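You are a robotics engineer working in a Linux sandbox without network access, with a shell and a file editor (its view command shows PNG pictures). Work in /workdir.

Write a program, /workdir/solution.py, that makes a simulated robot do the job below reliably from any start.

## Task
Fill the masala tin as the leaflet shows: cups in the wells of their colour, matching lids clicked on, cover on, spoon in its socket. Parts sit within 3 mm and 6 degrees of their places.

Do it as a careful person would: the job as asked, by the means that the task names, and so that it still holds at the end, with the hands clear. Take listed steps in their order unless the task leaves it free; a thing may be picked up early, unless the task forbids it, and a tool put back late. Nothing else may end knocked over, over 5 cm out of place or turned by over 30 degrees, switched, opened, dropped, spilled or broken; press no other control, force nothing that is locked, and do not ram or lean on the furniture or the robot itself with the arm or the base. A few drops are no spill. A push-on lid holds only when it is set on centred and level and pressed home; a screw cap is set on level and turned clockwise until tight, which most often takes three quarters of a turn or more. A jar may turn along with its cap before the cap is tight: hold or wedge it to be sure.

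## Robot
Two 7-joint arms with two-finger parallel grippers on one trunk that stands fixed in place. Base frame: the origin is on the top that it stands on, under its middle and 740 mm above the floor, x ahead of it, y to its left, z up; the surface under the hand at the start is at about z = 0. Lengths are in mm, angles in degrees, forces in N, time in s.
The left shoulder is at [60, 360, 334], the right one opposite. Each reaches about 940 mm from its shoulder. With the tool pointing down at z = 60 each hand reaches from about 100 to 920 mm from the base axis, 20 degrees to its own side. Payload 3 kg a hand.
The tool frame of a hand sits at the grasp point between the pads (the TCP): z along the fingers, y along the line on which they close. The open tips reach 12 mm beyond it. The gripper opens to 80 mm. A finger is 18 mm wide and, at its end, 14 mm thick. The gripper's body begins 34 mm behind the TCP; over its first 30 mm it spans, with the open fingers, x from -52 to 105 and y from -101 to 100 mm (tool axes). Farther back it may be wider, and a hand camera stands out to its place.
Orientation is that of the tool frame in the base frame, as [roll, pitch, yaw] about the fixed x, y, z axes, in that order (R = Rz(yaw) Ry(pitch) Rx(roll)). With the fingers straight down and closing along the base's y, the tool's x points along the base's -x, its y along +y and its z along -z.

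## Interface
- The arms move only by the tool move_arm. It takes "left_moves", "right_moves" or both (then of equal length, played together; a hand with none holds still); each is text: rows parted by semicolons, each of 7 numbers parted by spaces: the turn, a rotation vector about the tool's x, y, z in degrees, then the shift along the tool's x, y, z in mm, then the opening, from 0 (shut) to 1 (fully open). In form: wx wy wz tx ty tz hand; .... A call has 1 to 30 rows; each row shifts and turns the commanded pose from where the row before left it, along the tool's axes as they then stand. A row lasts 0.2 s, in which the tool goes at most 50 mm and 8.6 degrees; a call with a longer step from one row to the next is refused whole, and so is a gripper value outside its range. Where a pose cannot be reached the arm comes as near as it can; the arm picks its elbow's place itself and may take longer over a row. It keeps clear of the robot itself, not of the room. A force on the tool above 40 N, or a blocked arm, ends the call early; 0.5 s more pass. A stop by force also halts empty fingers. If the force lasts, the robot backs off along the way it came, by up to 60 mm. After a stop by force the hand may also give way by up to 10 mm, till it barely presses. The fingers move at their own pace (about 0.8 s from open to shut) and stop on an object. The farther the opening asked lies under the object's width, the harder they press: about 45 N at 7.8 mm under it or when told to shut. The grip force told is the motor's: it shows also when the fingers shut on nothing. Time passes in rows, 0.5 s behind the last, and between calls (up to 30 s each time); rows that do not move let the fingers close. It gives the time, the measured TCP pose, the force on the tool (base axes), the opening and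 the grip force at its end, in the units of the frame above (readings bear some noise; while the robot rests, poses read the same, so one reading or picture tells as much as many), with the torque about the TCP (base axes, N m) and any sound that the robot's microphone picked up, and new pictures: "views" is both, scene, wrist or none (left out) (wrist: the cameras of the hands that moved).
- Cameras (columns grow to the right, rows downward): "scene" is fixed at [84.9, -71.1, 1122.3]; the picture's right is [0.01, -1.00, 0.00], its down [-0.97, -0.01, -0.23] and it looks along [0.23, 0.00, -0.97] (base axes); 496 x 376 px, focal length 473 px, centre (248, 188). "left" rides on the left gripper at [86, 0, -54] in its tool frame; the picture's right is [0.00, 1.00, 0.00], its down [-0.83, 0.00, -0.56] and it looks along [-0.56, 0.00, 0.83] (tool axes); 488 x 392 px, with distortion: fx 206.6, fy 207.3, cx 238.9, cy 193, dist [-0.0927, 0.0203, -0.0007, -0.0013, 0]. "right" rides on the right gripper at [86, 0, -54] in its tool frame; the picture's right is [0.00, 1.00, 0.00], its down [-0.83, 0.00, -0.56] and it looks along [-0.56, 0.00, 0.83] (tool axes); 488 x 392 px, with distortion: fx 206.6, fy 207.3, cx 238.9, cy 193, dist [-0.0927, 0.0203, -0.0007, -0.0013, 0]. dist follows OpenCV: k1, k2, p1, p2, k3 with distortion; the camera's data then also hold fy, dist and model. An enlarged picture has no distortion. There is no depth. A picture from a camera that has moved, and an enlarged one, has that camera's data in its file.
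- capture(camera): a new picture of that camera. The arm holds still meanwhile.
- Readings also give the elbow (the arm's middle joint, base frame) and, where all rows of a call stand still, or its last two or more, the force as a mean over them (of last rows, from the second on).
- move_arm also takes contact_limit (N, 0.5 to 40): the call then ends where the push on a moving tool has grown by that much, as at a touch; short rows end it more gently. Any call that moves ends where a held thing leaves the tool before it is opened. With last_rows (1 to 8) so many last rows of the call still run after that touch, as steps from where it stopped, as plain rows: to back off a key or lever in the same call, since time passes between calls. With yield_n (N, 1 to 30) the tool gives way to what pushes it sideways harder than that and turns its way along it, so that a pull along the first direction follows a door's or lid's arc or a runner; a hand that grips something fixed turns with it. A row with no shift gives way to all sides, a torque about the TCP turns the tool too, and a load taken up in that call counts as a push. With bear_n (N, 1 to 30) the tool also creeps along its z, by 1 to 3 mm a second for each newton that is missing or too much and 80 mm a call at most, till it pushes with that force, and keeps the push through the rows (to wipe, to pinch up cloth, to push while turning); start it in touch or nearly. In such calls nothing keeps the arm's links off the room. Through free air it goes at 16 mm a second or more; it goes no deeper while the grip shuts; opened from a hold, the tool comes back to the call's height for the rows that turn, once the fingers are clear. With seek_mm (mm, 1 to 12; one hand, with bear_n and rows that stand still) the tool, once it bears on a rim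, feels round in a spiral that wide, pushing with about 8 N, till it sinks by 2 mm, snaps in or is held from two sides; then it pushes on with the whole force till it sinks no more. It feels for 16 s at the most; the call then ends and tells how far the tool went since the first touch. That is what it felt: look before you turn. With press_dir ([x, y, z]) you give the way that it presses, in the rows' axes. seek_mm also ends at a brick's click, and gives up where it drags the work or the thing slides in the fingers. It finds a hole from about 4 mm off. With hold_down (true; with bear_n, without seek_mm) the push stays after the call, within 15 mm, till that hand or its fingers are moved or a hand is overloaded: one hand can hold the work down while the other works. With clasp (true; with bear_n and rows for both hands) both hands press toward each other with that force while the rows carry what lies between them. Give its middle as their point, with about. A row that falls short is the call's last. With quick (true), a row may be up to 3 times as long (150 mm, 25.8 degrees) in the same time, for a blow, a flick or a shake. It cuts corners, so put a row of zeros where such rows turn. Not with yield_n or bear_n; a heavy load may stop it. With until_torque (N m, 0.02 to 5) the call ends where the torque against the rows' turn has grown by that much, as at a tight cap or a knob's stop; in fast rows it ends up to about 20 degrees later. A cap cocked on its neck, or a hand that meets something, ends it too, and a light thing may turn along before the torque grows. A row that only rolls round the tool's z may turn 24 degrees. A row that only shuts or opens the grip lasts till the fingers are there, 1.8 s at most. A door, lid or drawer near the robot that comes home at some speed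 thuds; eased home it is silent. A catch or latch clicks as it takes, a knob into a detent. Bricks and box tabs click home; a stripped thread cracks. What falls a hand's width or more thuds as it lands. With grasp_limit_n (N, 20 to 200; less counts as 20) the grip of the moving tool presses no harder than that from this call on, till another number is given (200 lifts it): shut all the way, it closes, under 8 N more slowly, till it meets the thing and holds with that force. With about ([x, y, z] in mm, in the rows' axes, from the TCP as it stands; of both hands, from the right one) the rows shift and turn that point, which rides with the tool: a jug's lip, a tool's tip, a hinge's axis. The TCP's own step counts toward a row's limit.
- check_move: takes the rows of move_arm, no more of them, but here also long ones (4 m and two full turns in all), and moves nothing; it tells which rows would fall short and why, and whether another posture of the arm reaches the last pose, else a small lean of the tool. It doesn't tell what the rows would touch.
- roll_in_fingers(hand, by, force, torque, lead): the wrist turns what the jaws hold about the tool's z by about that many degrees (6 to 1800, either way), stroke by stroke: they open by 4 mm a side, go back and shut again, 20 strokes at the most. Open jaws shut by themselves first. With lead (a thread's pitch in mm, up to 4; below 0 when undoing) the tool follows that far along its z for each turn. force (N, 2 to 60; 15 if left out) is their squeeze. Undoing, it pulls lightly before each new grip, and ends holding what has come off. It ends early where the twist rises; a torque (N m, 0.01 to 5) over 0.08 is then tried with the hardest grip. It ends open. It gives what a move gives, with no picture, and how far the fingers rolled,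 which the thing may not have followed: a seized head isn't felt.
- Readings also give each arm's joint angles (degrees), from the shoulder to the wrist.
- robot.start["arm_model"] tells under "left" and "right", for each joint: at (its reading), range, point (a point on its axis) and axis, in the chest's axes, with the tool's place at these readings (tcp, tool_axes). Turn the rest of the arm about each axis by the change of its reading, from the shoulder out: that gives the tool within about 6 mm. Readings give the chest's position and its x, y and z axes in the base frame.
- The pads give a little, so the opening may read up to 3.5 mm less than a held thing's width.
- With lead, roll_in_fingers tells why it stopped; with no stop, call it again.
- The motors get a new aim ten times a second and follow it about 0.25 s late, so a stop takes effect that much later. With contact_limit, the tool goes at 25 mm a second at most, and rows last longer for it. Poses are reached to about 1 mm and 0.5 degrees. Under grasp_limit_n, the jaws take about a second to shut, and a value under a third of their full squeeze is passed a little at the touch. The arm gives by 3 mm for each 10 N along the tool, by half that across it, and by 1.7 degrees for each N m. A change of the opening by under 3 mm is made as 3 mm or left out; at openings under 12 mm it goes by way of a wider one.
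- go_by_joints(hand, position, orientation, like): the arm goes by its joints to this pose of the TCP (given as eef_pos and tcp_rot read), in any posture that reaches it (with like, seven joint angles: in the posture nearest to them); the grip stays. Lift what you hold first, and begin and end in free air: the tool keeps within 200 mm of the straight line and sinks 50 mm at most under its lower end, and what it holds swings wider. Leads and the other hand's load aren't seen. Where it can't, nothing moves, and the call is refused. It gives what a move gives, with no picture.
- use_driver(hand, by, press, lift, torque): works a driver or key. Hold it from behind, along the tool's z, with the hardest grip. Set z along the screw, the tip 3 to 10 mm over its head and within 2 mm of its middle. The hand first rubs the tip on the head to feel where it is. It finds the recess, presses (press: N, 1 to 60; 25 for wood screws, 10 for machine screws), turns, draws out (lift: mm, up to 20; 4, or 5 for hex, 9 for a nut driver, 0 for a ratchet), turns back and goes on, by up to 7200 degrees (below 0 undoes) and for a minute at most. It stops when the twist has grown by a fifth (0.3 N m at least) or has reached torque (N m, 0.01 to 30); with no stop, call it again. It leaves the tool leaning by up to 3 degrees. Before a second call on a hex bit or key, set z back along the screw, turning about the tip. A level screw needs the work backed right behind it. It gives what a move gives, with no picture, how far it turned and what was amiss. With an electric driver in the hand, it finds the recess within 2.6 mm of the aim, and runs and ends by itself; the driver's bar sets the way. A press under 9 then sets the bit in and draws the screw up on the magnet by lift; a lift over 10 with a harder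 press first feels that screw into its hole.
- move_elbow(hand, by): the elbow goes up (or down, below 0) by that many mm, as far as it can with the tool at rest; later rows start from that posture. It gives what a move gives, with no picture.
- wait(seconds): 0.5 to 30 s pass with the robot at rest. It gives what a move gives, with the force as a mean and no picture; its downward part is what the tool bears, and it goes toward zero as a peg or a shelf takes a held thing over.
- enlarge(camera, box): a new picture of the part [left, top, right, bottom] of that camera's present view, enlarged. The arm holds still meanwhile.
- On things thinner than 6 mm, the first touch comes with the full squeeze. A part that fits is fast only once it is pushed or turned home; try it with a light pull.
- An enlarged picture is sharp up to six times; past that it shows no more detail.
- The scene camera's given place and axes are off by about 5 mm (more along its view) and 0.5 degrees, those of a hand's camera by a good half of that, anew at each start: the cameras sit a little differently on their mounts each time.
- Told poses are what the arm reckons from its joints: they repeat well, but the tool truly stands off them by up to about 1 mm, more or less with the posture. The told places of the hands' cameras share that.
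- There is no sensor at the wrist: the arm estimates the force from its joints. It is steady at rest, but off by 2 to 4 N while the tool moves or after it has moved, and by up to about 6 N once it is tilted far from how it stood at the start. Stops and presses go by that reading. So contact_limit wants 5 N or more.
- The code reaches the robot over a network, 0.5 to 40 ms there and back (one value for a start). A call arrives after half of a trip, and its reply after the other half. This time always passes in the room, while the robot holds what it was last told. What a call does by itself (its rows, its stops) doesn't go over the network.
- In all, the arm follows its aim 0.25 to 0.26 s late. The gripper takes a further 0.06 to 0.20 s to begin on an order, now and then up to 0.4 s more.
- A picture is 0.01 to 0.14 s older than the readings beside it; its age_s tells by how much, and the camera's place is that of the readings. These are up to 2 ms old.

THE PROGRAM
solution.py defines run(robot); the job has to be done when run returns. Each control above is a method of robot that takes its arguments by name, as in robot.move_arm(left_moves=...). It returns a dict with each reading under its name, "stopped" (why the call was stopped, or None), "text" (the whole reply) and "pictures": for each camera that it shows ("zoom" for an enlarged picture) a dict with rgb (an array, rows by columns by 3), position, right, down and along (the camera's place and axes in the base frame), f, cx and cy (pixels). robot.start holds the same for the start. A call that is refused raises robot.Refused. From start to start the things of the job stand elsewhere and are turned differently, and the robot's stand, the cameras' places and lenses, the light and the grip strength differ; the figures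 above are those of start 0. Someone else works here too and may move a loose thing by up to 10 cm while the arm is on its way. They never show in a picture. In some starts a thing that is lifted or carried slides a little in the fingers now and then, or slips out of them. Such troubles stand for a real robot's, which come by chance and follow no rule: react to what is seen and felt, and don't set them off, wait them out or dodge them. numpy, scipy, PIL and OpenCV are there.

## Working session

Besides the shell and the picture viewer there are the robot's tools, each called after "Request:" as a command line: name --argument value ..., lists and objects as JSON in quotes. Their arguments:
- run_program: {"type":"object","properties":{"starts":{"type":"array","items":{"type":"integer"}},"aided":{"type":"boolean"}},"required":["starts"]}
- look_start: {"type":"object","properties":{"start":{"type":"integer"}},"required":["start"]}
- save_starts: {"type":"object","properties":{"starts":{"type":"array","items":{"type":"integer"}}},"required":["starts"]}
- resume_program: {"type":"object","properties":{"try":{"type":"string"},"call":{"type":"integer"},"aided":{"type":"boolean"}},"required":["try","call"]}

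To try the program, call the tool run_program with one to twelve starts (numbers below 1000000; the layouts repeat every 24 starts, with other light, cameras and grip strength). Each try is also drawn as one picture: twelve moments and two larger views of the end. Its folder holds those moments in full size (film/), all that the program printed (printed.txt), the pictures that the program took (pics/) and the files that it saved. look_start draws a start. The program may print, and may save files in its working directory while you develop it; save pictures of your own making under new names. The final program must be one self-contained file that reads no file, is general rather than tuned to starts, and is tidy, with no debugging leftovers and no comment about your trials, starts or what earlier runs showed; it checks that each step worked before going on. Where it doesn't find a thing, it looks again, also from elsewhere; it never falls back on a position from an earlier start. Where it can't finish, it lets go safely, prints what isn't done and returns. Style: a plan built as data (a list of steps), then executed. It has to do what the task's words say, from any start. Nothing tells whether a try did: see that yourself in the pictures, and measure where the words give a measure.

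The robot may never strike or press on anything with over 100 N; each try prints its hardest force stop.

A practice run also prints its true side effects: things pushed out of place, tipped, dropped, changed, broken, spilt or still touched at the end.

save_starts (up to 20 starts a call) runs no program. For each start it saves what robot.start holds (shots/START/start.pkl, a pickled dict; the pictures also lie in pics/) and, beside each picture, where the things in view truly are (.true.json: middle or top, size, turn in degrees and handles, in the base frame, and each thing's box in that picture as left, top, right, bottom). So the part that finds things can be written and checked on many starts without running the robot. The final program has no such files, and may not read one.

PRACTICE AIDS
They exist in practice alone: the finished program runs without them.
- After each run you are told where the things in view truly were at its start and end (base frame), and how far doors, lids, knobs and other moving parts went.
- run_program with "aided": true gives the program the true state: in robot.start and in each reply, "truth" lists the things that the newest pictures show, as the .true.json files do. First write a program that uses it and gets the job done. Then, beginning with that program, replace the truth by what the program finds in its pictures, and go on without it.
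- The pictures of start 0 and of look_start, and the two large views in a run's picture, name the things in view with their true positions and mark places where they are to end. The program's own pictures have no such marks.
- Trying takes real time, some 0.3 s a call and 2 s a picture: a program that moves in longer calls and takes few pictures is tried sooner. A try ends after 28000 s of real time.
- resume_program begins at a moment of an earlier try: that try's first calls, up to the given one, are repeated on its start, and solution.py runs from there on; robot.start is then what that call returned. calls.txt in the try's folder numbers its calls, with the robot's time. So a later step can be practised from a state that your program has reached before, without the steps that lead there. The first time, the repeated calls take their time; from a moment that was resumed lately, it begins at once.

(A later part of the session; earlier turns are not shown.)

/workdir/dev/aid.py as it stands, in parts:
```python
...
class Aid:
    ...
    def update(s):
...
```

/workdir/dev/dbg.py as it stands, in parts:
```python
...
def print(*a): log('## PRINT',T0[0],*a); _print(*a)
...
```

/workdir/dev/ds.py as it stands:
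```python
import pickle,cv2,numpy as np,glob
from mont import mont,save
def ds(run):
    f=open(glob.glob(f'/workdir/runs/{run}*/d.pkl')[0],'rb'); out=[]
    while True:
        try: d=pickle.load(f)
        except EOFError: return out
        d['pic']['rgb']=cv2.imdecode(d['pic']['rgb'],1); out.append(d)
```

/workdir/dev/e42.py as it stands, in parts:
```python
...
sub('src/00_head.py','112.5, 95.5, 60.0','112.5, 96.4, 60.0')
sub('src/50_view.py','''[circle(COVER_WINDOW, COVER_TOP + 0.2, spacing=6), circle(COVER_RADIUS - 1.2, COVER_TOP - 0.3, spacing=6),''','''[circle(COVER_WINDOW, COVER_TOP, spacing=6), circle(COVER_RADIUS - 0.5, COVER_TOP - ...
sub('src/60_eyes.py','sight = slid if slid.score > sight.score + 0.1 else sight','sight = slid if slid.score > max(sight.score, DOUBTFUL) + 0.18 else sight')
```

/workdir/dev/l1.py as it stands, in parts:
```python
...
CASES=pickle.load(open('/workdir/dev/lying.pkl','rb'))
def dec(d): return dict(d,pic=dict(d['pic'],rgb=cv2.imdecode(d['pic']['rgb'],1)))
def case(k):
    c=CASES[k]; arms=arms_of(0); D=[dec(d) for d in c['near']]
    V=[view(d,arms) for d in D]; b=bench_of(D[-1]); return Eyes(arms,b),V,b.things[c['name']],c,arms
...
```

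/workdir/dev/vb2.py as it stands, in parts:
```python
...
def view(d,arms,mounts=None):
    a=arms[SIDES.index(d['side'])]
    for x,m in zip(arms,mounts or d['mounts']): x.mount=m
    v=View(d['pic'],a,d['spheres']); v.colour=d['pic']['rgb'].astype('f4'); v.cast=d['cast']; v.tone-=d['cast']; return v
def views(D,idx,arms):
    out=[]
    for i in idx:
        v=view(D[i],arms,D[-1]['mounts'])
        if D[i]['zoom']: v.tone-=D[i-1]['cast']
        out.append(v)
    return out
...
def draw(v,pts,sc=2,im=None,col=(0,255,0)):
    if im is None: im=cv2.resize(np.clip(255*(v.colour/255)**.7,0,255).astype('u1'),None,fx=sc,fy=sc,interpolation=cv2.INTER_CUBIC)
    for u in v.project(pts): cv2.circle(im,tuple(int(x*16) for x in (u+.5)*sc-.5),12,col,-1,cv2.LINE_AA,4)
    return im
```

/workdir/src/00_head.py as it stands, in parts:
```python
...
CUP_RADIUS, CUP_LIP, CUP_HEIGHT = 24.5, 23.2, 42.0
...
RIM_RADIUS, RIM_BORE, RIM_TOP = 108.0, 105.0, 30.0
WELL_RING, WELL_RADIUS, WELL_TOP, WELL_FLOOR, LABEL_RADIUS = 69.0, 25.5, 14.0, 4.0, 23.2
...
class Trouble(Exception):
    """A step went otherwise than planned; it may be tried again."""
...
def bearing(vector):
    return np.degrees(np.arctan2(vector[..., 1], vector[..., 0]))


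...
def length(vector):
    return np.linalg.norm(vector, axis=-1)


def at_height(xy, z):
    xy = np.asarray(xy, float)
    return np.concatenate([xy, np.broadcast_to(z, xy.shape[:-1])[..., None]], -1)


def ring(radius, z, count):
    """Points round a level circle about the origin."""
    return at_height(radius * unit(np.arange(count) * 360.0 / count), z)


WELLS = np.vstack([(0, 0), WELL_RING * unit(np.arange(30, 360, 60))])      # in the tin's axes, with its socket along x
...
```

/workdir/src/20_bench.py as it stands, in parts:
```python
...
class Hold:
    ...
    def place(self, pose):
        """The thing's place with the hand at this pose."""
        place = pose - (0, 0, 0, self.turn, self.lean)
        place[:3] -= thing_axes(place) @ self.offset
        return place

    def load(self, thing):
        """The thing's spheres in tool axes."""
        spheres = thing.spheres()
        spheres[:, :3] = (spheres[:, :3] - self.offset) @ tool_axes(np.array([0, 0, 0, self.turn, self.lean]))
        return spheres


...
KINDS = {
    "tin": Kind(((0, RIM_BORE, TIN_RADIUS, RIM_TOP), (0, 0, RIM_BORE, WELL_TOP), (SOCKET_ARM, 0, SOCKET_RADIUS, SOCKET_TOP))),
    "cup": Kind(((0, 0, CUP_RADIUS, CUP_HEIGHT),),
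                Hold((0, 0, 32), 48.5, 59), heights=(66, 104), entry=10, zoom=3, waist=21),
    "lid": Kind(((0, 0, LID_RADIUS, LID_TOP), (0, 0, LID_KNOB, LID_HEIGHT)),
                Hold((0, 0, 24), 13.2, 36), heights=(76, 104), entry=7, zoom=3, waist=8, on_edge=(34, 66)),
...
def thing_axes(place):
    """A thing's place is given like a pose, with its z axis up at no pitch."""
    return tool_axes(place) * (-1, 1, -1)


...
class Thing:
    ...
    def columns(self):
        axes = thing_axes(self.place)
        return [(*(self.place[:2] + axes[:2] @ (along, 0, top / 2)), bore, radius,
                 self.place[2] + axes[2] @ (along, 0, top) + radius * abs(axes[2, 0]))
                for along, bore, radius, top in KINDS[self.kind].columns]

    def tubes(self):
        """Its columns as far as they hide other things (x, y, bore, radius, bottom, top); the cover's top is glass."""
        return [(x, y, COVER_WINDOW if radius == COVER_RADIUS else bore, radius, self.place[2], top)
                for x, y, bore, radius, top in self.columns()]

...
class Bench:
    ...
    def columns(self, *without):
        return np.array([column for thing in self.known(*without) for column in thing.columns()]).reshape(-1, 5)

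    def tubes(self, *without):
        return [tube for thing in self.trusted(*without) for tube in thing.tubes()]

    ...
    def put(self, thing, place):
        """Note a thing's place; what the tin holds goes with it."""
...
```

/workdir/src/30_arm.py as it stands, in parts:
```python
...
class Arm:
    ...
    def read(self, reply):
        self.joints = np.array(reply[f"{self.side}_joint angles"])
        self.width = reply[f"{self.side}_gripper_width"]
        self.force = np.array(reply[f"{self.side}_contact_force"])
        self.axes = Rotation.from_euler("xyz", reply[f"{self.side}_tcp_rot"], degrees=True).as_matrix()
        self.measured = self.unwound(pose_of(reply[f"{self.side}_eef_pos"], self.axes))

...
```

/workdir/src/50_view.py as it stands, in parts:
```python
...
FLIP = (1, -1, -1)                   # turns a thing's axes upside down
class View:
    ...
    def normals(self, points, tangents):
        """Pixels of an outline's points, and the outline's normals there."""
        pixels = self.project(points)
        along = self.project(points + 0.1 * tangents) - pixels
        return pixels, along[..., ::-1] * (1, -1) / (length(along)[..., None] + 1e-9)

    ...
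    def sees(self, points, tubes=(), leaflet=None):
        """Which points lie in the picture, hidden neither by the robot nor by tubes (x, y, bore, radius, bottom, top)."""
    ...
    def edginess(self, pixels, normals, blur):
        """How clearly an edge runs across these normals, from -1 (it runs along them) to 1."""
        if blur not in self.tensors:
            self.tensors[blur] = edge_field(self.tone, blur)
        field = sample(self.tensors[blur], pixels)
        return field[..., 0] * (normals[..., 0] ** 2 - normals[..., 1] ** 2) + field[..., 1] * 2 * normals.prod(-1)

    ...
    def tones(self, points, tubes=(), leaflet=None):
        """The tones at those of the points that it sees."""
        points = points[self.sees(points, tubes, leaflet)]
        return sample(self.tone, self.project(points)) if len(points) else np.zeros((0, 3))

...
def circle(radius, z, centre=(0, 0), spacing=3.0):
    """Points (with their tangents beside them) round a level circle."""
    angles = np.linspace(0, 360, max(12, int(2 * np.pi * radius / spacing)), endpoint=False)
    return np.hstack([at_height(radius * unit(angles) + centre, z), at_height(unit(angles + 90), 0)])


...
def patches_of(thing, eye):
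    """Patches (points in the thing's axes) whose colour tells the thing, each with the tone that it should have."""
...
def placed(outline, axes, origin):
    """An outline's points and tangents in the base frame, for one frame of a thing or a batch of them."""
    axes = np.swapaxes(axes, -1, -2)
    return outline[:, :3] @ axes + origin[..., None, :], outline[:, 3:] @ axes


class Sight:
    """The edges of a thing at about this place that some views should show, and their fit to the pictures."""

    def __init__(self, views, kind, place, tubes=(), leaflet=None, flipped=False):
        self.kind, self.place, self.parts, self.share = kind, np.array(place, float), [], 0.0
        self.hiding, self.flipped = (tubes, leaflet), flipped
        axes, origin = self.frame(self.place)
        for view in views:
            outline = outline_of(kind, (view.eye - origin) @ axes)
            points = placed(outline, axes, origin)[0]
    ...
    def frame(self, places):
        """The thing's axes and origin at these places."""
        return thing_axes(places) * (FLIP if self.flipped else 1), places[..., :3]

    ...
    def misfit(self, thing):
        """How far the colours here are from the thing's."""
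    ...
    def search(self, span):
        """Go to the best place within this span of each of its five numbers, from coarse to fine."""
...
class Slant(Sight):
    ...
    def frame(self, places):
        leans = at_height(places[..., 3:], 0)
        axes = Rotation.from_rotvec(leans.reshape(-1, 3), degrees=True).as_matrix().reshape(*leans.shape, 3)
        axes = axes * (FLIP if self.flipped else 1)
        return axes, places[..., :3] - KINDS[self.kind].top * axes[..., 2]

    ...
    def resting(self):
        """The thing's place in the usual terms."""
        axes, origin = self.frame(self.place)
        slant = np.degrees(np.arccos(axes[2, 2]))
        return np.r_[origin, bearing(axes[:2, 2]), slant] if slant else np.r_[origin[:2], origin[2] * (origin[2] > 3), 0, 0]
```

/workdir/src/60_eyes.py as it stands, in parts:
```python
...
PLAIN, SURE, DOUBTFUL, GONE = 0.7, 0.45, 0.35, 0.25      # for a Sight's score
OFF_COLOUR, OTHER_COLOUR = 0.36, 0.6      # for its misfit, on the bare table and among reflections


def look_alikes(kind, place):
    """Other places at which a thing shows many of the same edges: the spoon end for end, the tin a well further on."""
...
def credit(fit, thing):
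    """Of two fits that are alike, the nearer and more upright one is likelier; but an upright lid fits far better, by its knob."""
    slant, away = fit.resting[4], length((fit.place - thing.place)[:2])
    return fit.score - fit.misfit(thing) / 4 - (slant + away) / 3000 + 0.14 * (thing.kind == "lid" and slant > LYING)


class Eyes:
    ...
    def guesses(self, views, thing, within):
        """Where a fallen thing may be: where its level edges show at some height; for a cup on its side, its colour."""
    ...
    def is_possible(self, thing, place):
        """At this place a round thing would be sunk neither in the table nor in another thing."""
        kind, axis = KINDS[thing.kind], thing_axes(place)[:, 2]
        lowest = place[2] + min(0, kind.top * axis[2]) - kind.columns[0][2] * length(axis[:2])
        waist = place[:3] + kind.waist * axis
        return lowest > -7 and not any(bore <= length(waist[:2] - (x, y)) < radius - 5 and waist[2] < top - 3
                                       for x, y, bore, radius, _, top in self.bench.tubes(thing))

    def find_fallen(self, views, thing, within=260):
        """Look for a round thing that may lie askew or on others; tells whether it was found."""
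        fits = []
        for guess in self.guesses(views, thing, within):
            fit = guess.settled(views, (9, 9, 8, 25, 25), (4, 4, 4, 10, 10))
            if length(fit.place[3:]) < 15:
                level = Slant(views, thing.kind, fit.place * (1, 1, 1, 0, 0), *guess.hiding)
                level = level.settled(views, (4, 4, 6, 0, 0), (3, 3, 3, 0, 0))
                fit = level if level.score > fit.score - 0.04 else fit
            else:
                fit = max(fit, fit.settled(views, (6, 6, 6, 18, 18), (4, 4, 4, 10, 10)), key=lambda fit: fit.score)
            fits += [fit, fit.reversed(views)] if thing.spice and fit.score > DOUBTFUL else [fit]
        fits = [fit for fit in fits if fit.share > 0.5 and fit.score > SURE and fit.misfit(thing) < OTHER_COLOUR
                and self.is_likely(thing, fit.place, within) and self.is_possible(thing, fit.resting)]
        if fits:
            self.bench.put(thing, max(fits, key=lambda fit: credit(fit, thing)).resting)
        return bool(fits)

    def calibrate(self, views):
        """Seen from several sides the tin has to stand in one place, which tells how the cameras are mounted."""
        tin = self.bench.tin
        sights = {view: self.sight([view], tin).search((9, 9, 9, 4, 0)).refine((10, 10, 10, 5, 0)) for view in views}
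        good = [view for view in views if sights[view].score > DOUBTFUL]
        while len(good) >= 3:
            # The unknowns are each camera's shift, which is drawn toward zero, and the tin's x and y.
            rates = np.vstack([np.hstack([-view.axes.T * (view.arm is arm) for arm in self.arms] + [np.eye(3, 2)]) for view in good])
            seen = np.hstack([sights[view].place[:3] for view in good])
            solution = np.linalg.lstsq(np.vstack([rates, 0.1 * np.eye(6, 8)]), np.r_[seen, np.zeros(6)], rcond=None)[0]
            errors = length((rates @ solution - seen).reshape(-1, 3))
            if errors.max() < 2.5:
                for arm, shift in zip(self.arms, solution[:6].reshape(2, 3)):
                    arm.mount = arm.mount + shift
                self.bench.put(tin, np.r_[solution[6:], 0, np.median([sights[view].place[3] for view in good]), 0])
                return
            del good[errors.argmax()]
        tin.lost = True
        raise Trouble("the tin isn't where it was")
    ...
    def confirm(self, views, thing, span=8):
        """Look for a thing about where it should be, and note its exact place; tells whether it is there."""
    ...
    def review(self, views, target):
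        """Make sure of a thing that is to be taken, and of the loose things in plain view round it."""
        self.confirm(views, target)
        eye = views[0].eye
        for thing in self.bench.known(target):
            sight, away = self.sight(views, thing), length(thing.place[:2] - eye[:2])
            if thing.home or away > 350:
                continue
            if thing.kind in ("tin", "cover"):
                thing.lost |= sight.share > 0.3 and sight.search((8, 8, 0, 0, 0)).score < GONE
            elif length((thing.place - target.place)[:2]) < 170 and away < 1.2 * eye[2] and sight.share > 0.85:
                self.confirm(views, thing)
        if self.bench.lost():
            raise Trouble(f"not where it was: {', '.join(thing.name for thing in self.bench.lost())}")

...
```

View /workdir/v/l1.png

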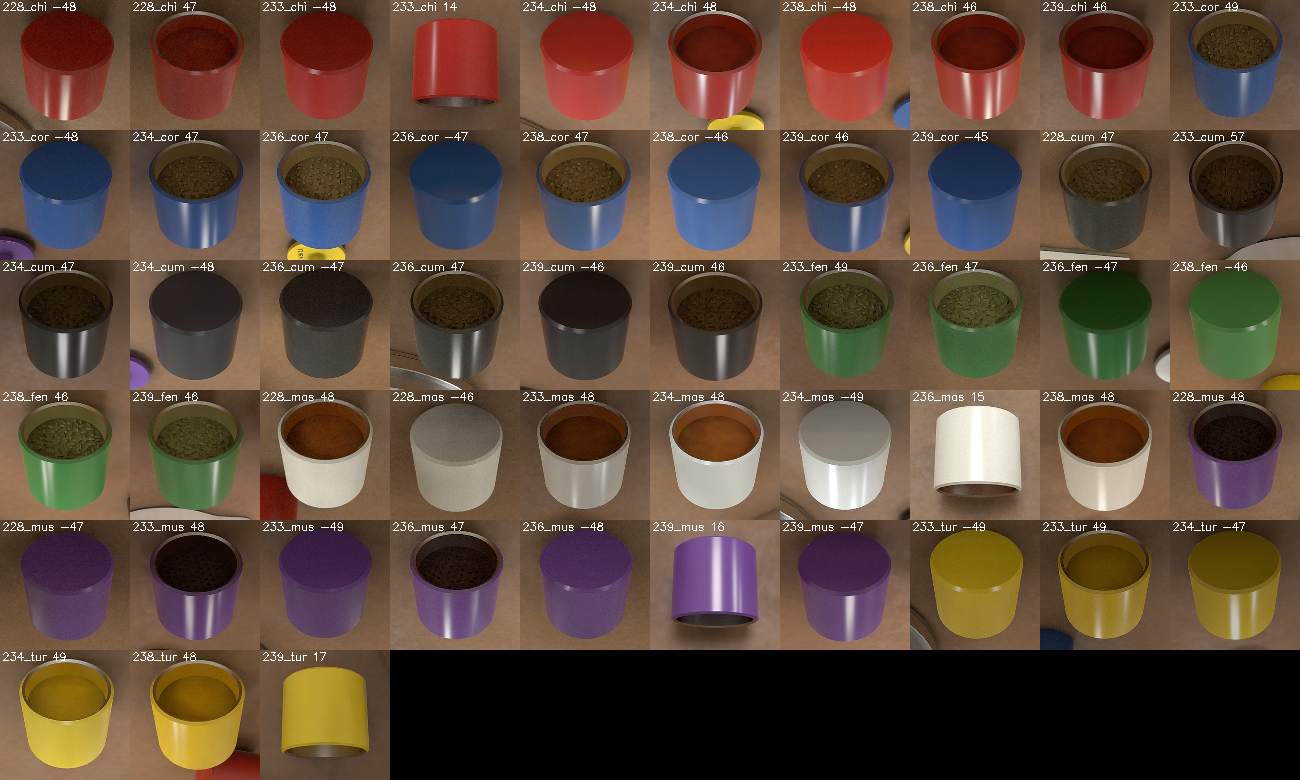

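```bash
cd /workdir/dev; cat > l3.py <<'E'
from l1 import *
np.set_printoptions(precision=2)
def rough(v,place,z,hiding,radii):
    A=thing_axes(place); e=(v.eye-place[:3])@A-(0,0,z); ang=np.degrees(np.arcsin(e[2]/length(e)))*(1 if z else -1)
    if ang<5: return None
    pts=place[:3]+np.vstack([ring(r,z,32) for r in radii])@A.T
    t=v.tones(pts,*hiding)
    if len(t)<.6*len(pts): return None
    d=length(t-np.median(t,0))
    return round(ang),round(float(np.percentile(d,90)),2)
for k in sorted(CASES,key=lambda k:k[4:]):
    E,V,th,c,arms=case(k); lab=c['label']; f=c['found']; cen=np.array(c['truth']['centre'])
    if length(f[:3]+21*thing_axes(f)[:,2]-cen)>8: print(k,'off'); continue
    zm,zb=(42,0) if thing_axes(f)[:,2]@thing_axes(lab)[:,2]>0 else (0,42)
    hiding=(E.bench.tubes(th),E.bench.leaflet); Z=[view(dec(z),arms) for w,z in c['close']]
    R=(10,15,18,20)
    g=lambda VV,z:[r for r in (rough(v,f,z,hiding,R) for v in VV) if r]
    print(k[:8],'M',g(V,zm),g(Z,zm),'   B',g(V,zb),g(Z,zb))
E
python3 l3.py
```

```text
228_chil M [(24, 0.77), (6, 0.84)] [(40, 0.89)]    B [(23, 0.21)] [(42, 0.2)]
233_chil M [(21, 0.82)] [(7, 0.73)]    B [(14, 0.22), (22, 0.2)] [(44, 0.19)]
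234_chil M [(11, 0.53), (10, 0.41)] [(42, 0.34)]    B [(11, 0.16), (19, 0.2)] [(43, 0.16)]
236_chil M [(8, 1.24)] []    B [] []
238_chil M [(20, 0.55), (7, 0.39)] [(40, 1.36)]    B [(7, 0.17), (21, 0.17)] [(42, 0.16)]
239_chil M [(20, 0.54)] [(39, 1.43)]    B [] []
228_coriander off
233_cori M [(25, 0.51)] [(43, 0.34)]    B [(8, 0.21), (23, 0.21)] [(43, 0.19)]
234_cori M [(19, 0.81)] [(41, 0.36)]    B [] []
236_cori M [(10, 0.43), (16, 0.37)] [(42, 0.77)]    B [(12, 0.19), (11, 0.2)] [(40, 0.23)]
238_cori M [(22, 0.71)] [(41, 0.66)]    B [(21, 0.21)] [(41, 0.17)]
239_cori M [(16, 0.52)] [(40, 0.82)]    B [(21, 0.18)] [(40, 0.2)]
228_cumi M [(24, 0.58)] [(43, 0.59)]    B [(20, 0.19)] []
233_cumi M [(42, 0.86)] [(53, 0.42)]    B [] []
234_cumi M [(23, 0.95)] [(43, 0.44)]    B [(21, 0.11)] [(41, 0.12)]
236_cumi M [(16, 0.39)] [(43, 0.86)]    B [(13, 0.22)] [(39, 0.19)]
239_cumi M [(17, 0.62)] [(38, 1.68)]    B [(16, 0.16)] [(41, 0.17)]
228_fenn M [(6, 0.42)] []    B [] []
233_fenn M [(13, 0.35), (13, 0.32)] [(46, 0.68)]    B [] []
236_fenn M [(12, 0.18), (18, 0.22)] [(42, 0.58)]    B [(16, 0.21), (9, 0.18)] [(40, 0.22)]
238_fenn M [(15, 0.28), (12, 0.2)] [(39, 0.71)]    B [(16, 0.15), (19, 0.14)] [(41, 0.19)]
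239_fenn M [(14, 0.37), (34, 0.42)] [(36, 0.47)]    B [] []
228_masa M [(16, 0.43), (17, 0.45)] [(40, 0.34)]    B [(11, 0.41), (20, 0.35)] [(43, 0.38)]
233_masa M [(12, 0.31), (16, 0.46)] [(42, 0.38)]    B [(18, 0.21), (14, 0.29)] []
234_masa M [] [(44, 0.3)]    B [] [(42, 0.24)]
236_masa M [] [(7, 0.62)]    B [(38, 0.33)] []
238_masa M [(13, 0.38)] [(39, 0.42)]    B [(17, 0.39)] []
228_must M [(23, 0.84)] [(42, 0.58)]    B [(23, 0.15)] [(41, 0.2)]
233_must M [(21, 0.92)] [(42, 0.28)]    B [(6, 0.19), (23, 0.18)] [(45, 0.17)]
234_must M [(34, 1.16)] []    B [] []
236_must M [(7, 0.51), (20, 0.81)] [(42, 0.46)]    B [(14, 0.16)] [(42, 0.18)]
239_must M [] [(10, 0.6)]    B [] [(40, 0.23)]
228_turm M [(28, 0.71), (21, 0.45)] []    B [] []
233_turm M [(8, 0.5), (17, 0.4)] [(42, 0.29)]    B [(9, 0.28), (10, 0.33)] [(45, 0.19)]
234_turm M [(23, 0.67)] [(42, 0.37)]    B [(20, 0.26)] [(42, 0.21)]
238_turm M [(14, 0.46), (13, 0.47)] [(41, 0.48)]    B [(17, 0.31), (15, 0.29)] []
239_turm M [(16, 0.41), (9, 0.39)] [(9, 0.87)]    B [(11, 0.37), (18, 0.28)] []
```

```bash
cd /workdir/dev; cat > l3.py <<'E'
from l1 import *
np.set_printoptions(precision=2)
def rough(v,place,z,hiding,radii):
    A=thing_axes(place); e=(v.eye-place[:3])@A-(0,0,z); ang=np.degrees(np.arcsin(e[2]/length(e)))*(1 if z else -1)
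    if ang<5: return None
    L=np.vstack([ring(r,z,32) for r in radii]); pts=place[:3]+L@A.T
    ok=v.sees(pts,*hiding)
    if ok.mean()<.6: return None
    t=v.tones(pts,*hiding); L=L[ok]
    X=np.c_[np.ones(len(L)),L[:,:2]]
    d=length(t-X@np.linalg.lstsq(X,t,rcond=None)[0])
    ed=[v.edginess(*v.normals(*placed(circle(r,z),A,place[:3])),1).mean() for r in (18,19,20,21)]
    return round(ang),round(float(np.percentile(d,80)),2),round(float(max(ed)),2)
for k in sorted(CASES,key=lambda k:k[4:]):
    E,V,th,c,arms=case(k); lab=c['label']; f=c['found']; cen=np.array(c['truth']['centre'])
    if length(f[:3]+21*thing_axes(f)[:,2]-cen)>8: print(k,'off'); continue
    zm,zb=(42,0) if thing_axes(f)[:,2]@thing_axes(lab)[:,2]>0 else (0,42)
    hiding=(E.bench.tubes(th),E.bench.leaflet); Z=[view(dec(z),arms) for w,z in c['close']]
    R=(10,15,18,20)
    g=lambda VV,z:' '.join('%d:%.2f/%.2f'%r for r in (rough(v,f,z,hiding,R) for v in VV) if r)
    print(f'{k[:8]} M {g(V,zm):26s}|{g(Z,zm):14s} B {g(V,zb):26s}|{g(Z,zb)}')
E
python3 l3.py
```

```text
228_chil M 24:0.27/0.69 6:0.69/0.49  |40:0.47/0.42   B 23:0.07/0.70              |42:0.11/0.01
233_chil M 21:0.33/0.51              |7:0.57/0.42    B 14:0.08/0.54 22:0.10/0.69 |44:0.09/0.06
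234_chil M 11:0.30/0.73 10:0.21/0.64 |42:0.25/0.40   B 11:0.06/0.56 19:0.08/0.64 |43:0.05/0.15
236_chil M 8:0.45/0.56               |               B                           |
238_chil M 20:0.20/0.66 7:0.31/0.49  |40:0.60/0.39   B 7:0.06/0.54 21:0.08/0.63  |42:0.05/0.30
239_chil M 20:0.22/0.56              |39:0.54/0.39   B                           |
228_coriander off
233_cori M 25:0.26/0.55              |43:0.23/0.40   B 8:0.06/0.61 23:0.07/0.68  |43:0.06/0.01
234_cori M 19:0.37/0.60              |41:0.22/0.29   B                           |
236_cori M 10:0.23/0.54 16:0.24/0.56 |42:0.37/0.26   B 12:0.06/0.60 11:0.06/0.57 |40:0.06/0.23
238_cori M 22:0.27/0.65              |41:0.35/0.38   B 21:0.06/0.70              |41:0.03/0.09
239_cori M 16:0.30/0.64              |40:0.40/0.34   B 21:0.05/0.71              |40:0.05/0.27
228_cumi M 24:0.27/0.49              |43:0.35/0.41   B 20:0.12/0.61              |
233_cumi M 42:0.48/0.67              |53:0.42/0.40   B                           |
234_cumi M 23:0.33/0.60              |43:0.28/0.45   B 21:0.03/0.64              |41:0.04/0.02
236_cumi M 16:0.16/0.53              |43:0.50/0.33   B 13:0.11/0.53              |39:0.10/0.06
239_cumi M 17:0.37/0.24              |38:0.66/0.33   B 16:0.08/0.58              |41:0.08/0.29
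228_fenn M 6:0.25/0.53               |               B                           |
233_fenn M 13:0.24/0.55 13:0.19/0.51 |46:0.36/0.33   B                           |
236_fenn M 12:0.09/0.45 18:0.13/0.38 |42:0.33/0.31   B 16:0.07/0.53 9:0.05/0.51  |40:0.05/0.28
238_fenn M 15:0.15/0.48 12:0.15/0.57 |39:0.35/0.33   B 16:0.05/0.52 19:0.05/0.66 |41:0.04/0.00
239_fenn M 14:0.17/0.50 34:0.28/0.61 |36:0.25/0.34   B                           |
228_masa M 16:0.24/0.76 17:0.26/0.84 |40:0.24/0.49   B 11:0.11/0.69 20:0.08/0.63 |43:0.08/0.06
233_masa M 12:0.23/0.71 16:0.26/0.81 |42:0.21/0.46   B 18:0.05/0.70 14:0.10/0.64 |
234_masa M                           |44:0.21/0.53   B                           |42:0.03/0.00
236_masa M                           |7:0.43/0.54    B 38:0.06/0.56              |
238_masa M 13:0.28/0.77              |39:0.36/0.42   B 17:0.09/0.61              |
228_must M 23:0.34/0.82              |42:0.47/0.36   B 23:0.06/0.50              |41:0.08/0.00
233_must M 21:0.37/0.81              |42:0.33/0.39   B 6:0.08/0.60 23:0.06/0.58  |45:0.06/0.17
234_must M 34:0.54/0.86              |               B                           |
236_must M 7:0.40/0.58 20:0.29/0.87  |42:0.26/0.47   B 14:0.07/0.49              |42:0.06/0.03
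239_must M                           |10:0.38/0.69   B                           |40:0.06/0.29
228_turm M 28:0.32/0.78 21:0.20/0.80 |               B                           |
233_turm M 8:0.32/0.49 17:0.16/0.67  |42:0.17/0.42   B 9:0.11/0.65 10:0.10/0.63  |45:0.07/0.13
234_turm M 23:0.23/0.72              |42:0.33/0.44   B 20:0.09/0.80              |42:0.05/0.03
238_turm M 14:0.22/0.61 13:0.28/0.66 |41:0.26/0.51   B 17:0.12/0.68 15:0.11/0.70 |
239_turm M 16:0.18/0.68 9:0.25/0.64  |9:0.67/0.73    B 11:0.11/0.62 18:0.11/0.72 |
```

```bash
cd /workdir; python3 - <<'E'
import re
p='src/60_eyes.py'; s=open(p).read()
s=s.replace('''OFF_COLOUR, OTHER_COLOUR = 0.36, 0.6      # for its misfit, on the bare table and among reflections
''','''OFF_COLOUR, OTHER_COLOUR = 0.36, 0.6      # for its misfit, on the bare table and among reflections
END_FACE = np.vstack([ring(radius, 0, 32) for radius in (10, 15, 18, 20)])
EVEN = 0.14                          # plain paint varies less in tone than this, but for its shading
''')
s=s.replace('''            self.bench.put(thing, max(fits, key=lambda fit: credit(fit, thing)).resting)
        return bool(fits)
''','''            self.bench.put(thing, max(fits, key=lambda fit: credit(fit, thing)).resting)
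            self.swap_ends(views, thing)
        return bool(fits)

    def swap_ends(self, views, thing):
        """A fallen cup's bottom is plain and its mouth is not: if they show otherwise, swap them and tell so."""
        if thing.kind != "cup" or not thing.overturned:
            return False
        axes, evidence = thing_axes(thing.place), 0.0
        for view, (z, outward) in product(views, ((0, -1), (CUP_HEIGHT, 1))):
            points = thing.place[:3] + (END_FACE + (0, 0, z)) @ axes.T
            towards, shown = view.eye - points.mean(0), view.sees(points, self.bench.tubes(thing), self.bench.leaflet)
            facing = outward * towards @ axes[:, 2] / length(towards)
            if facing > 0.1 and shown.mean() > 0.6:
                tones, shading = view.tones(points[shown]), at_height(END_FACE[shown, :2], 1)
                uneven = np.percentile(length(tones - shading @ np.linalg.lstsq(shading, tones, rcond=None)[0]), 80)
                evidence += outward * facing * np.clip(uneven / EVEN - 1, -0.5, 0.5)
        if evidence < 0:
            thing.place = resting_place(axes * FLIP, thing.place[:3] + CUP_HEIGHT * axes[:, 2])
        return evidence < 0
''')
s=s.replace('''        self.confirm(views, target)
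        eye = views[0].eye
''','''        if self.confirm(views, target) and self.swap_ends(views, target):
            raise Trouble(f"the {target.name} lies the other way round")
        eye = views[0].eye
''')
open(p,'w').write(s)
p='src/50_view.py'; s=open(p).read()
s=s.replace('''        """The thing's place in the usual terms."""
        axes, origin = self.frame(self.place)
        slant = np.degrees(np.arccos(axes[2, 2]))
        return np.r_[origin, bearing(axes[:2, 2]), slant] if slant else np.r_[origin[:2], origin[2] * (origin[2] > 3), 0, 0]
''','''        return resting_place(*self.frame(self.place))
''')
s=s.replace('''class Sight:
''','''def resting_place(axes, origin):
    """The place, in the usual terms, of a round thing with these axes and this origin."""
    slant = np.degrees(np.arccos(axes[2, 2]))
    return np.r_[origin, bearing(axes[:2, 2]), slant] if slant else np.r_[origin[:2], origin[2] * (origin[2] > 3), 0, 0]


class Sight:
''')
open(p,'w').write(s)
E
cd dev; cat > l4.py <<'E'
from l1 import *
for k in sorted(CASES,key=lambda k:k[4:])[int(sys.argv[1])::4]:
    E,V,th,c,arms=case(k); lab=c['label']; cen=np.array(c['truth']['centre'])
    r=E.find_fallen(V,th); f=th.place; A=thing_axes(f)[:,2]; out=f"{k} {r} dot {A@thing_axes(lab)[:,2]:.2f} e {length(f[:3]+21*A-cen):.1f}"
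    for w,z in c['close']:
        Z=[view(dec(w),arms),view(dec(z),arms)]; Z[1].tone-=Z[0].cast; res=[]
        for sw in (0,1):
            th.place=f.copy() if not sw else resting_place(thing_axes(f)*FLIP,f[:3]+42*A); th.lost=False
            ok=E.confirm(Z,th); res.append(('c' if ok else 'X')+('s' if E.swap_ends(Z,th) else '-'))
        out+='  '+'/'.join(res)
    print(out,flush=True)
E
nproc; for i in 0 1 2 3; do python3 l4.py $i > /tmp/l4_$i.txt & done; wait; cat /tmp/l4_?.txt | sort -t_ -k2
```

```text
2
228_chilli True dot 1.00 e 1.9  c-/cs  c-/cs
238_chilli True dot 1.00 e 1.9  c-/cs  c-/cs
234_chilli True dot 1.00 e 2.1  c-/cs  c-/cs
233_chilli True dot 1.00 e 2.4  c-/cs  c-/cs
236_chilli True dot 1.00 e 2.5
239_chilli True dot 1.00 e 2.8  c-/cs
228_coriander True dot 0.00 e 193.3
239_coriander True dot 1.00 e 1.0  c-/Xs  c-/Xs
234_coriander True dot 1.00 e 1.3  c-/Xs
238_coriander True dot 1.00 e 1.6  c-/Xs  c-/Xs
233_coriander True dot 1.00 e 1.9  c-/Xs  c-/Xs
236_coriander True dot 1.00 e 2.7  c-/Xs  c-/Xs
233_cumin True dot 1.00 e 1.3  c-/cs
228_cumin True dot 1.00 e 2.0  c-/cs
234_cumin True dot 1.00 e 2.0  c-/cs  c-/cs
239_cumin True dot 1.00 e 3.0  c-/cs  c-/cs
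236_cumin True dot 1.00 e 4.8  c-/cs  c-/cs
239_fennel True dot 1.00 e 0.9  c-/cs
238_fennel True dot 1.00 e 1.0  c-/cs  c-/cs
228_fennel True dot 1.00 e 2.3
233_fennel True dot 1.00 e 2.3  c-/cs
236_fennel True dot 1.00 e 3.3  c-/cs  c-/cs
234_masala True dot 1.00 e 0.9  c-/Xs  c-/Xs
236_masala True dot 1.00 e 1.0  c-/cs
238_masala True dot 1.00 e 1.3  c-/Xs
233_masala True dot 1.00 e 1.4  c-/Xs
228_masala True dot 1.00 e 1.8  c-/Xs  c-/Xs
233_mustard True dot 1.00 e 0.7  c-/Xs  c-/cs
236_mustard True dot 1.00 e 1.4  c-/Xs  c-/cs
234_mustard True dot 1.00 e 1.8
239_mustard True dot 1.00 e 1.9  c-/cs  c-/cs
228_mustard True dot 1.00 e 2.5  c-/Xs  c-/cs
228_turmeric True dot 0.94 e 1.2
239_turmeric True dot 1.00 e 0.3  c-/cs
233_turmeric True dot 1.00 e 0.8  c-/cs  c-/cs
238_turmeric True dot 1.00 e 1.7  c-/cs
234_turmeric True dot 1.00 e 2.0  c-/cs  c-/Xs
```

```bash
cd /workdir/dev; cat > l5.py <<'E'
from l1 import *
E,V,th,c,arms=case('228_coriander'); print(c['label'],c['found'],c['truth'],th.place)
print({n:t.place for n,t in E.bench.things.items() if 'cori' in n})
ims=[draw(v,np.array([c['truth']['centre'],c['found'][:3]+(0,0,42)]),1) for v in V]
ims+=[0*ims[0]]*(len(ims)%2)
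cv2.imwrite('/workdir/v/l1.png',np.vstack([np.hstack(ims[i:i+2]) for i in range(0,len(ims),2)])[...,::-1])
E
python3 l5.py
```

```text
[ 354.8 -205.9   27.5  145.2   90. ] [384.   -7.3  -0.    0.    0. ] {'name': 'coriander cup', 'centre': [338.0, -195.0, 25.0], 'size': [49.0, 49.0, 42.0], 'yaw': 55.0, 'tilt': 90, 'foot_top_z': [-10.0, 59.0]} [ 336.8 -192.7    0.     0.     0. ]
{'coriander cup': array([ 336.8, -192.7,    0. ,    0. ,    0. ]), 'coriander lid': array([ 86.4, 165.3,   0. ,   0. ,   0. ])}
```

View /workdir/v/l1.png

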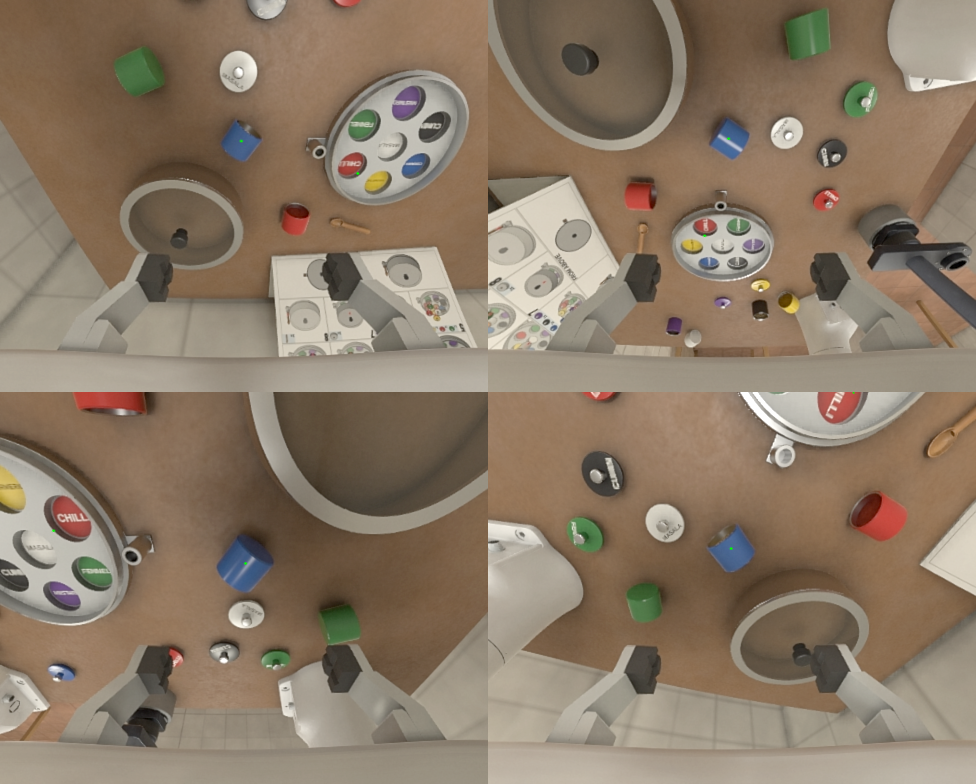

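```bash
cd /workdir/dev; cat > l5.py <<'E'
from l1 import *
LAST=[]; _r=Sight.refine
def refine(s,a): LAST.append(s); return _r(s,a)
Sight.refine=refine
E,V,th,c,arms=case('228_coriander'); p0=th.place.copy()
for g in E.guesses(V,th,260): print('guess',g.place,round(g.score,2),round(g.misfit(th),2))
E.find_fallen(V,th); th.place=p0
for f in LAST: print(f.resting,f.flipped,'%.2f %.2f %.2f cr %.2f'%(f.share,f.score,f.misfit(th),credit(f,th)),E.is_possible(th,f.resting))
lab=c['label']; s=Sight(V,'cup',lab).search((6,6,4,8,0)).refine((4,4,4,5,3)); print(s.place,s.score,s.misfit(th))
A,o=s.frame(s.place)
for v in V:
    print([ (len(t),np.round(np.median(t,0)-e,2).tolist()) for p,e in patches_of(th,(v.eye-o)@A) for t in [v.tones(o+p@A.T)] if len(t)])
E
python3 l5.py
```

```text
guess [ 246. -322.   51.    0.    0.] 0.39 0.68
guess [320. -38.  51.   0.   0.] 0.3 0.51
guess [380. -28.  42.   0.   0.] 0.37 0.66
guess [286.  24.  42.   0.   0.] 0.3 0.67
guess [410.  28.  42.   0.   0.] 0.4 0.7
guess [348. -54. 105.   0.   0.] 0.23 0.67
guess [ 319.8 -183.5   24.5  -42.5  -73.6] 0.61 0.28
guess [ 356.2 -204.5   24.5   42.5   73.6] 0.58 0.7
guess [ 327.5 -175.8   36.5  -73.6  -42.5] 0.09 0.69
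guess [ 348.5 -175.8   24.5  -73.6   42.5] 0.38 0.93
guess [ 327.5 -212.2   24.5   73.6  -42.5] 0.43 1.02
[ 247.3 -327.     3.1  141.1    3.8] False 0.65 0.50 0.69 cr 0.28 False
[ 248.2 -325.3   -0.     0.     0. ] False 0.68 0.52 0.69 cr 0.30 False
[ 247.5 -324.4   40.2  -61.3  178.2] True 0.78 0.53 0.67 cr 0.25 False
[311.4 -24.9   3.  -25.5  12.4] False 0.75 0.42 0.58 cr 0.22 True
[318.1 -25.2  -0.    0.    0. ] False 0.74 0.41 0.60 cr 0.21 True
[312.7 -15.   30.2 -60.1 170.4] True 0.63 0.47 0.66 cr 0.19 False
[384.1 -14.4 -14.1 162.7   7. ] False 0.69 0.50 0.68 cr 0.26 False
[384.   -7.3  -0.    0.    0. ] False 0.63 0.79 0.38 cr 0.64 True
[385.   -3.6  15.8   6.3 176.8] True 0.38 0.93 1.03 cr 0.55 False
[272.9  35.  -10.5  13.8  10.4] False 0.69 0.45 0.71 cr 0.20 False
[280.2  41.5  -0.    0.    0. ] False 0.67 0.57 0.68 cr 0.32 True
[280.1  51.7  19.4  77.2 179.5] True 0.55 0.73 0.35 cr 0.50 False
[417.8  39.3 -12.   -2.6   3.8] False 0.68 0.53 0.72 cr 0.26 False
[416.7  44.4  -0.    0.    0. ] False 0.65 0.65 0.73 cr 0.39 True
[419.   56.3  16.2 -29.2 178.2] True 0.53 0.88 1.43 cr 0.38 False
[326.1 -39.1  61.4 -32.9  26.7] False 1.00 0.28 0.66 cr 0.06 True
[337.5 -40.1  59.8 -56.6  16.2] False 1.00 0.31 0.66 cr 0.10 True
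[ 354.7 -206.6   23.9  146.    90.3] False 1.00 0.69 0.28 cr 0.58 True
[ 354.7 -206.6   24.   146.    90.4] False 1.00 0.69 0.28 cr 0.58 True
[ 320.  -183.8   23.7  -32.8   88.5] True 1.00 0.68 0.68 cr 0.48 True
[ 320.  -183.8   23.8  -32.8   88.6] False 1.00 0.69 0.69 cr 0.48 True
[ 320.  -183.8   23.8  -32.8   88.6] False 1.00 0.69 0.69 cr 0.48 True
[ 354.7 -206.7   24.   145.9   90.4] True 1.00 0.69 0.27 cr 0.58 True
[ 354.7 -206.7   24.   145.9   90.3] False 1.00 0.69 0.28 cr 0.58 True
[ 354.7 -206.6   23.9  146.    90.3] False 1.00 0.69 0.28 cr 0.58 True
[ 320.  -183.8   23.8  -32.7   88.6] True 1.00 0.68 0.68 cr 0.48 True
[ 327.7 -209.6   33.4   58.3  103.6] False 1.00 0.46 0.24 cr 0.35 True
[ 327.7 -209.6   35.    57.3  104.8] False 1.00 0.46 0.23 cr 0.36 True
[ 349.3 -176.    24.  -122.4   72.5] True 1.00 0.48 1.08 cr 0.18 True
[ 347.  -179.7   30.1 -124.3   97.3] False 1.00 0.42 0.20 cr 0.33 True
[ 349.1 -177.4   22.1 -122.6   86.4] False 1.00 0.43 0.98 cr 0.15 True
[ 327.5 -209.3   34.5   58.   104.2] True 1.00 0.47 0.24 cr 0.37 True
[ 354.7 -206.7   23.9  145.9   90.3] 0.6887100180344845 0.2878363602646635
[(40, [0.22, 0.43, 0.48]), (20, [-0.33, -0.21, 0.15])]
[(36, [0.11, 0.4, 0.46])]
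[(36, [0.25, 0.48, 0.53])]
[(36, [0.27, 0.45, 0.54]), (20, [-0.27, -0.21, 0.03])]
```

```bash
cd /workdir/dev; cat > l6.py <<'E'
from vb2 import *
import l1,f1
LAST=[]
_c=credit
jobs=[('l',k) for k in l1.CASES]+[('f',k) for k in f1.CASES]
L=pickle.load(open('fall_lids.pkl','rb')); f1.CASES.update({'L'+k:v for k,v in L.items()}); jobs+=[('f','L'+k) for k in L]
out={}
for src,k in jobs[int(sys.argv[1])::2]:
    M=l1 if src=='l' else f1
    rec=[]; _c=M.__dict__['credit']
    import vb2
    def cr(fit,th): rec.append(dict(resting=fit.resting,top=fit.place,share=fit.share,score=fit.score,misfit=float(fit.misfit(th)),credit=_c(fit,th))); return rec[-1]['credit']
    vb2.credit=cr
    if src=='l': E,V,th,c,arms=l1.case(k); t=c['truth']
    else: E,V,th,t=f1.case(k)
    tin=E.bench.tin.place.copy(); p0=th.place.copy()
    E.find_fallen(V,th); out[src+k]=dict(rec=rec,tin=tin,t=t,kind=th.kind,p0=p0,final=th.place,lost=th.lost)
pickle.dump(out,open(f'/tmp/l6_{sys.argv[1]}.pkl','wb'))
E
(time python3 l6.py 0) 2>&1 | grep -v '^$' | head -5 & python3 l6.py 1; wait
```

```text
Still running in the background as job /tmp/bash_jobs.1000/293b30e9231b (pid 21131).
```

```bash
cd /workdir/dev; cat /tmp/bash_jobs.1000/293b30e9231b/std*; cat > l7.py <<'E'
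from vb2 import *
O={**pickle.load(open('/tmp/l6_0.pkl','rb')),**pickle.load(open('/tmp/l6_1.pkl','rb'))}
H={'cup':21,'lid':12,'cover':43}
def good(o,p):
    c=p[:3]+thing_axes(p)[:,2]*H[o['kind']]; t=o['t']
    return length(c-t['centre'])<8 and (abs(p[4]-t['tilt'])<12 or o['kind']=='cup' and abs(180-p[4]-t['tilt'])<12 and 60<p[4]<120)
def sunk(o,p):
    kind,axis=KINDS[o['kind']],thing_axes(p)[:,2]; tin=o['tin']
    lowest=p[2]+min(0,kind.top*axis[2])-kind.columns[0][2]*length(axis[:2]); w=p[:3]+kind.waist*axis
    loc=((w-tin[:3])@thing_axes(tin))[:2]
    if length(loc)>RIM_BORE: return -lowest
    return np.interp(length(WELLS-loc).min(),(0,30),(WELL_FLOOR,WELL_TOP))-lowest
print(len(O),'final bad:',[(k,o['lost']) for k,o in O.items() if o['lost'] or not good(o,o['final'])])
print('sunk of good',sorted([round(sunk(o,o['final']),1) for o in O.values() if not o['lost'] and good(o,o['final'])])[-10:])
for w in (0,.1,.2,.3,.5):
  for lim in (99,7):
    bad=[];m=[]
    for k,o in O.items():
        R=[r for r in o['rec'] if sunk(o,r['resting'])<lim]; f=lambda r:r['credit']+w*r['share']
        if not R: bad.append(k+'-'); continue
        b=max(R,key=f)
        if not good(o,b['resting']): bad.append(k)
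        else:
            far=[r for r in R if length((r['resting']-b['resting'])[:2])>50]
            if far: m.append(round(f(b)-max(map(f,far)),2))
    print(w,lim,len(bad),bad,sorted(m)[:6])
E
python3 l7.py
```

```text
bash: line 799: 21138 Killed                     python3 l6.py 1
bash: line 799: 21137 Killed                     python3 l6.py 0
real	9m41.059s
user	8m47.237s
sys	0m44.676sTraceback (most recent call last):
  File "/workdir/dev/l7.py", line 2, in <module>
    O={**pickle.load(open('/tmp/l6_0.pkl','rb')),**pickle.load(open('/tmp/l6_1.pkl','rb'))}
                     ~~~~^^^^^^^^^^^^^^^^^^^^^^
FileNotFoundError: [Errno 2] No such file or directory: '/tmp/l6_0.pkl'
```

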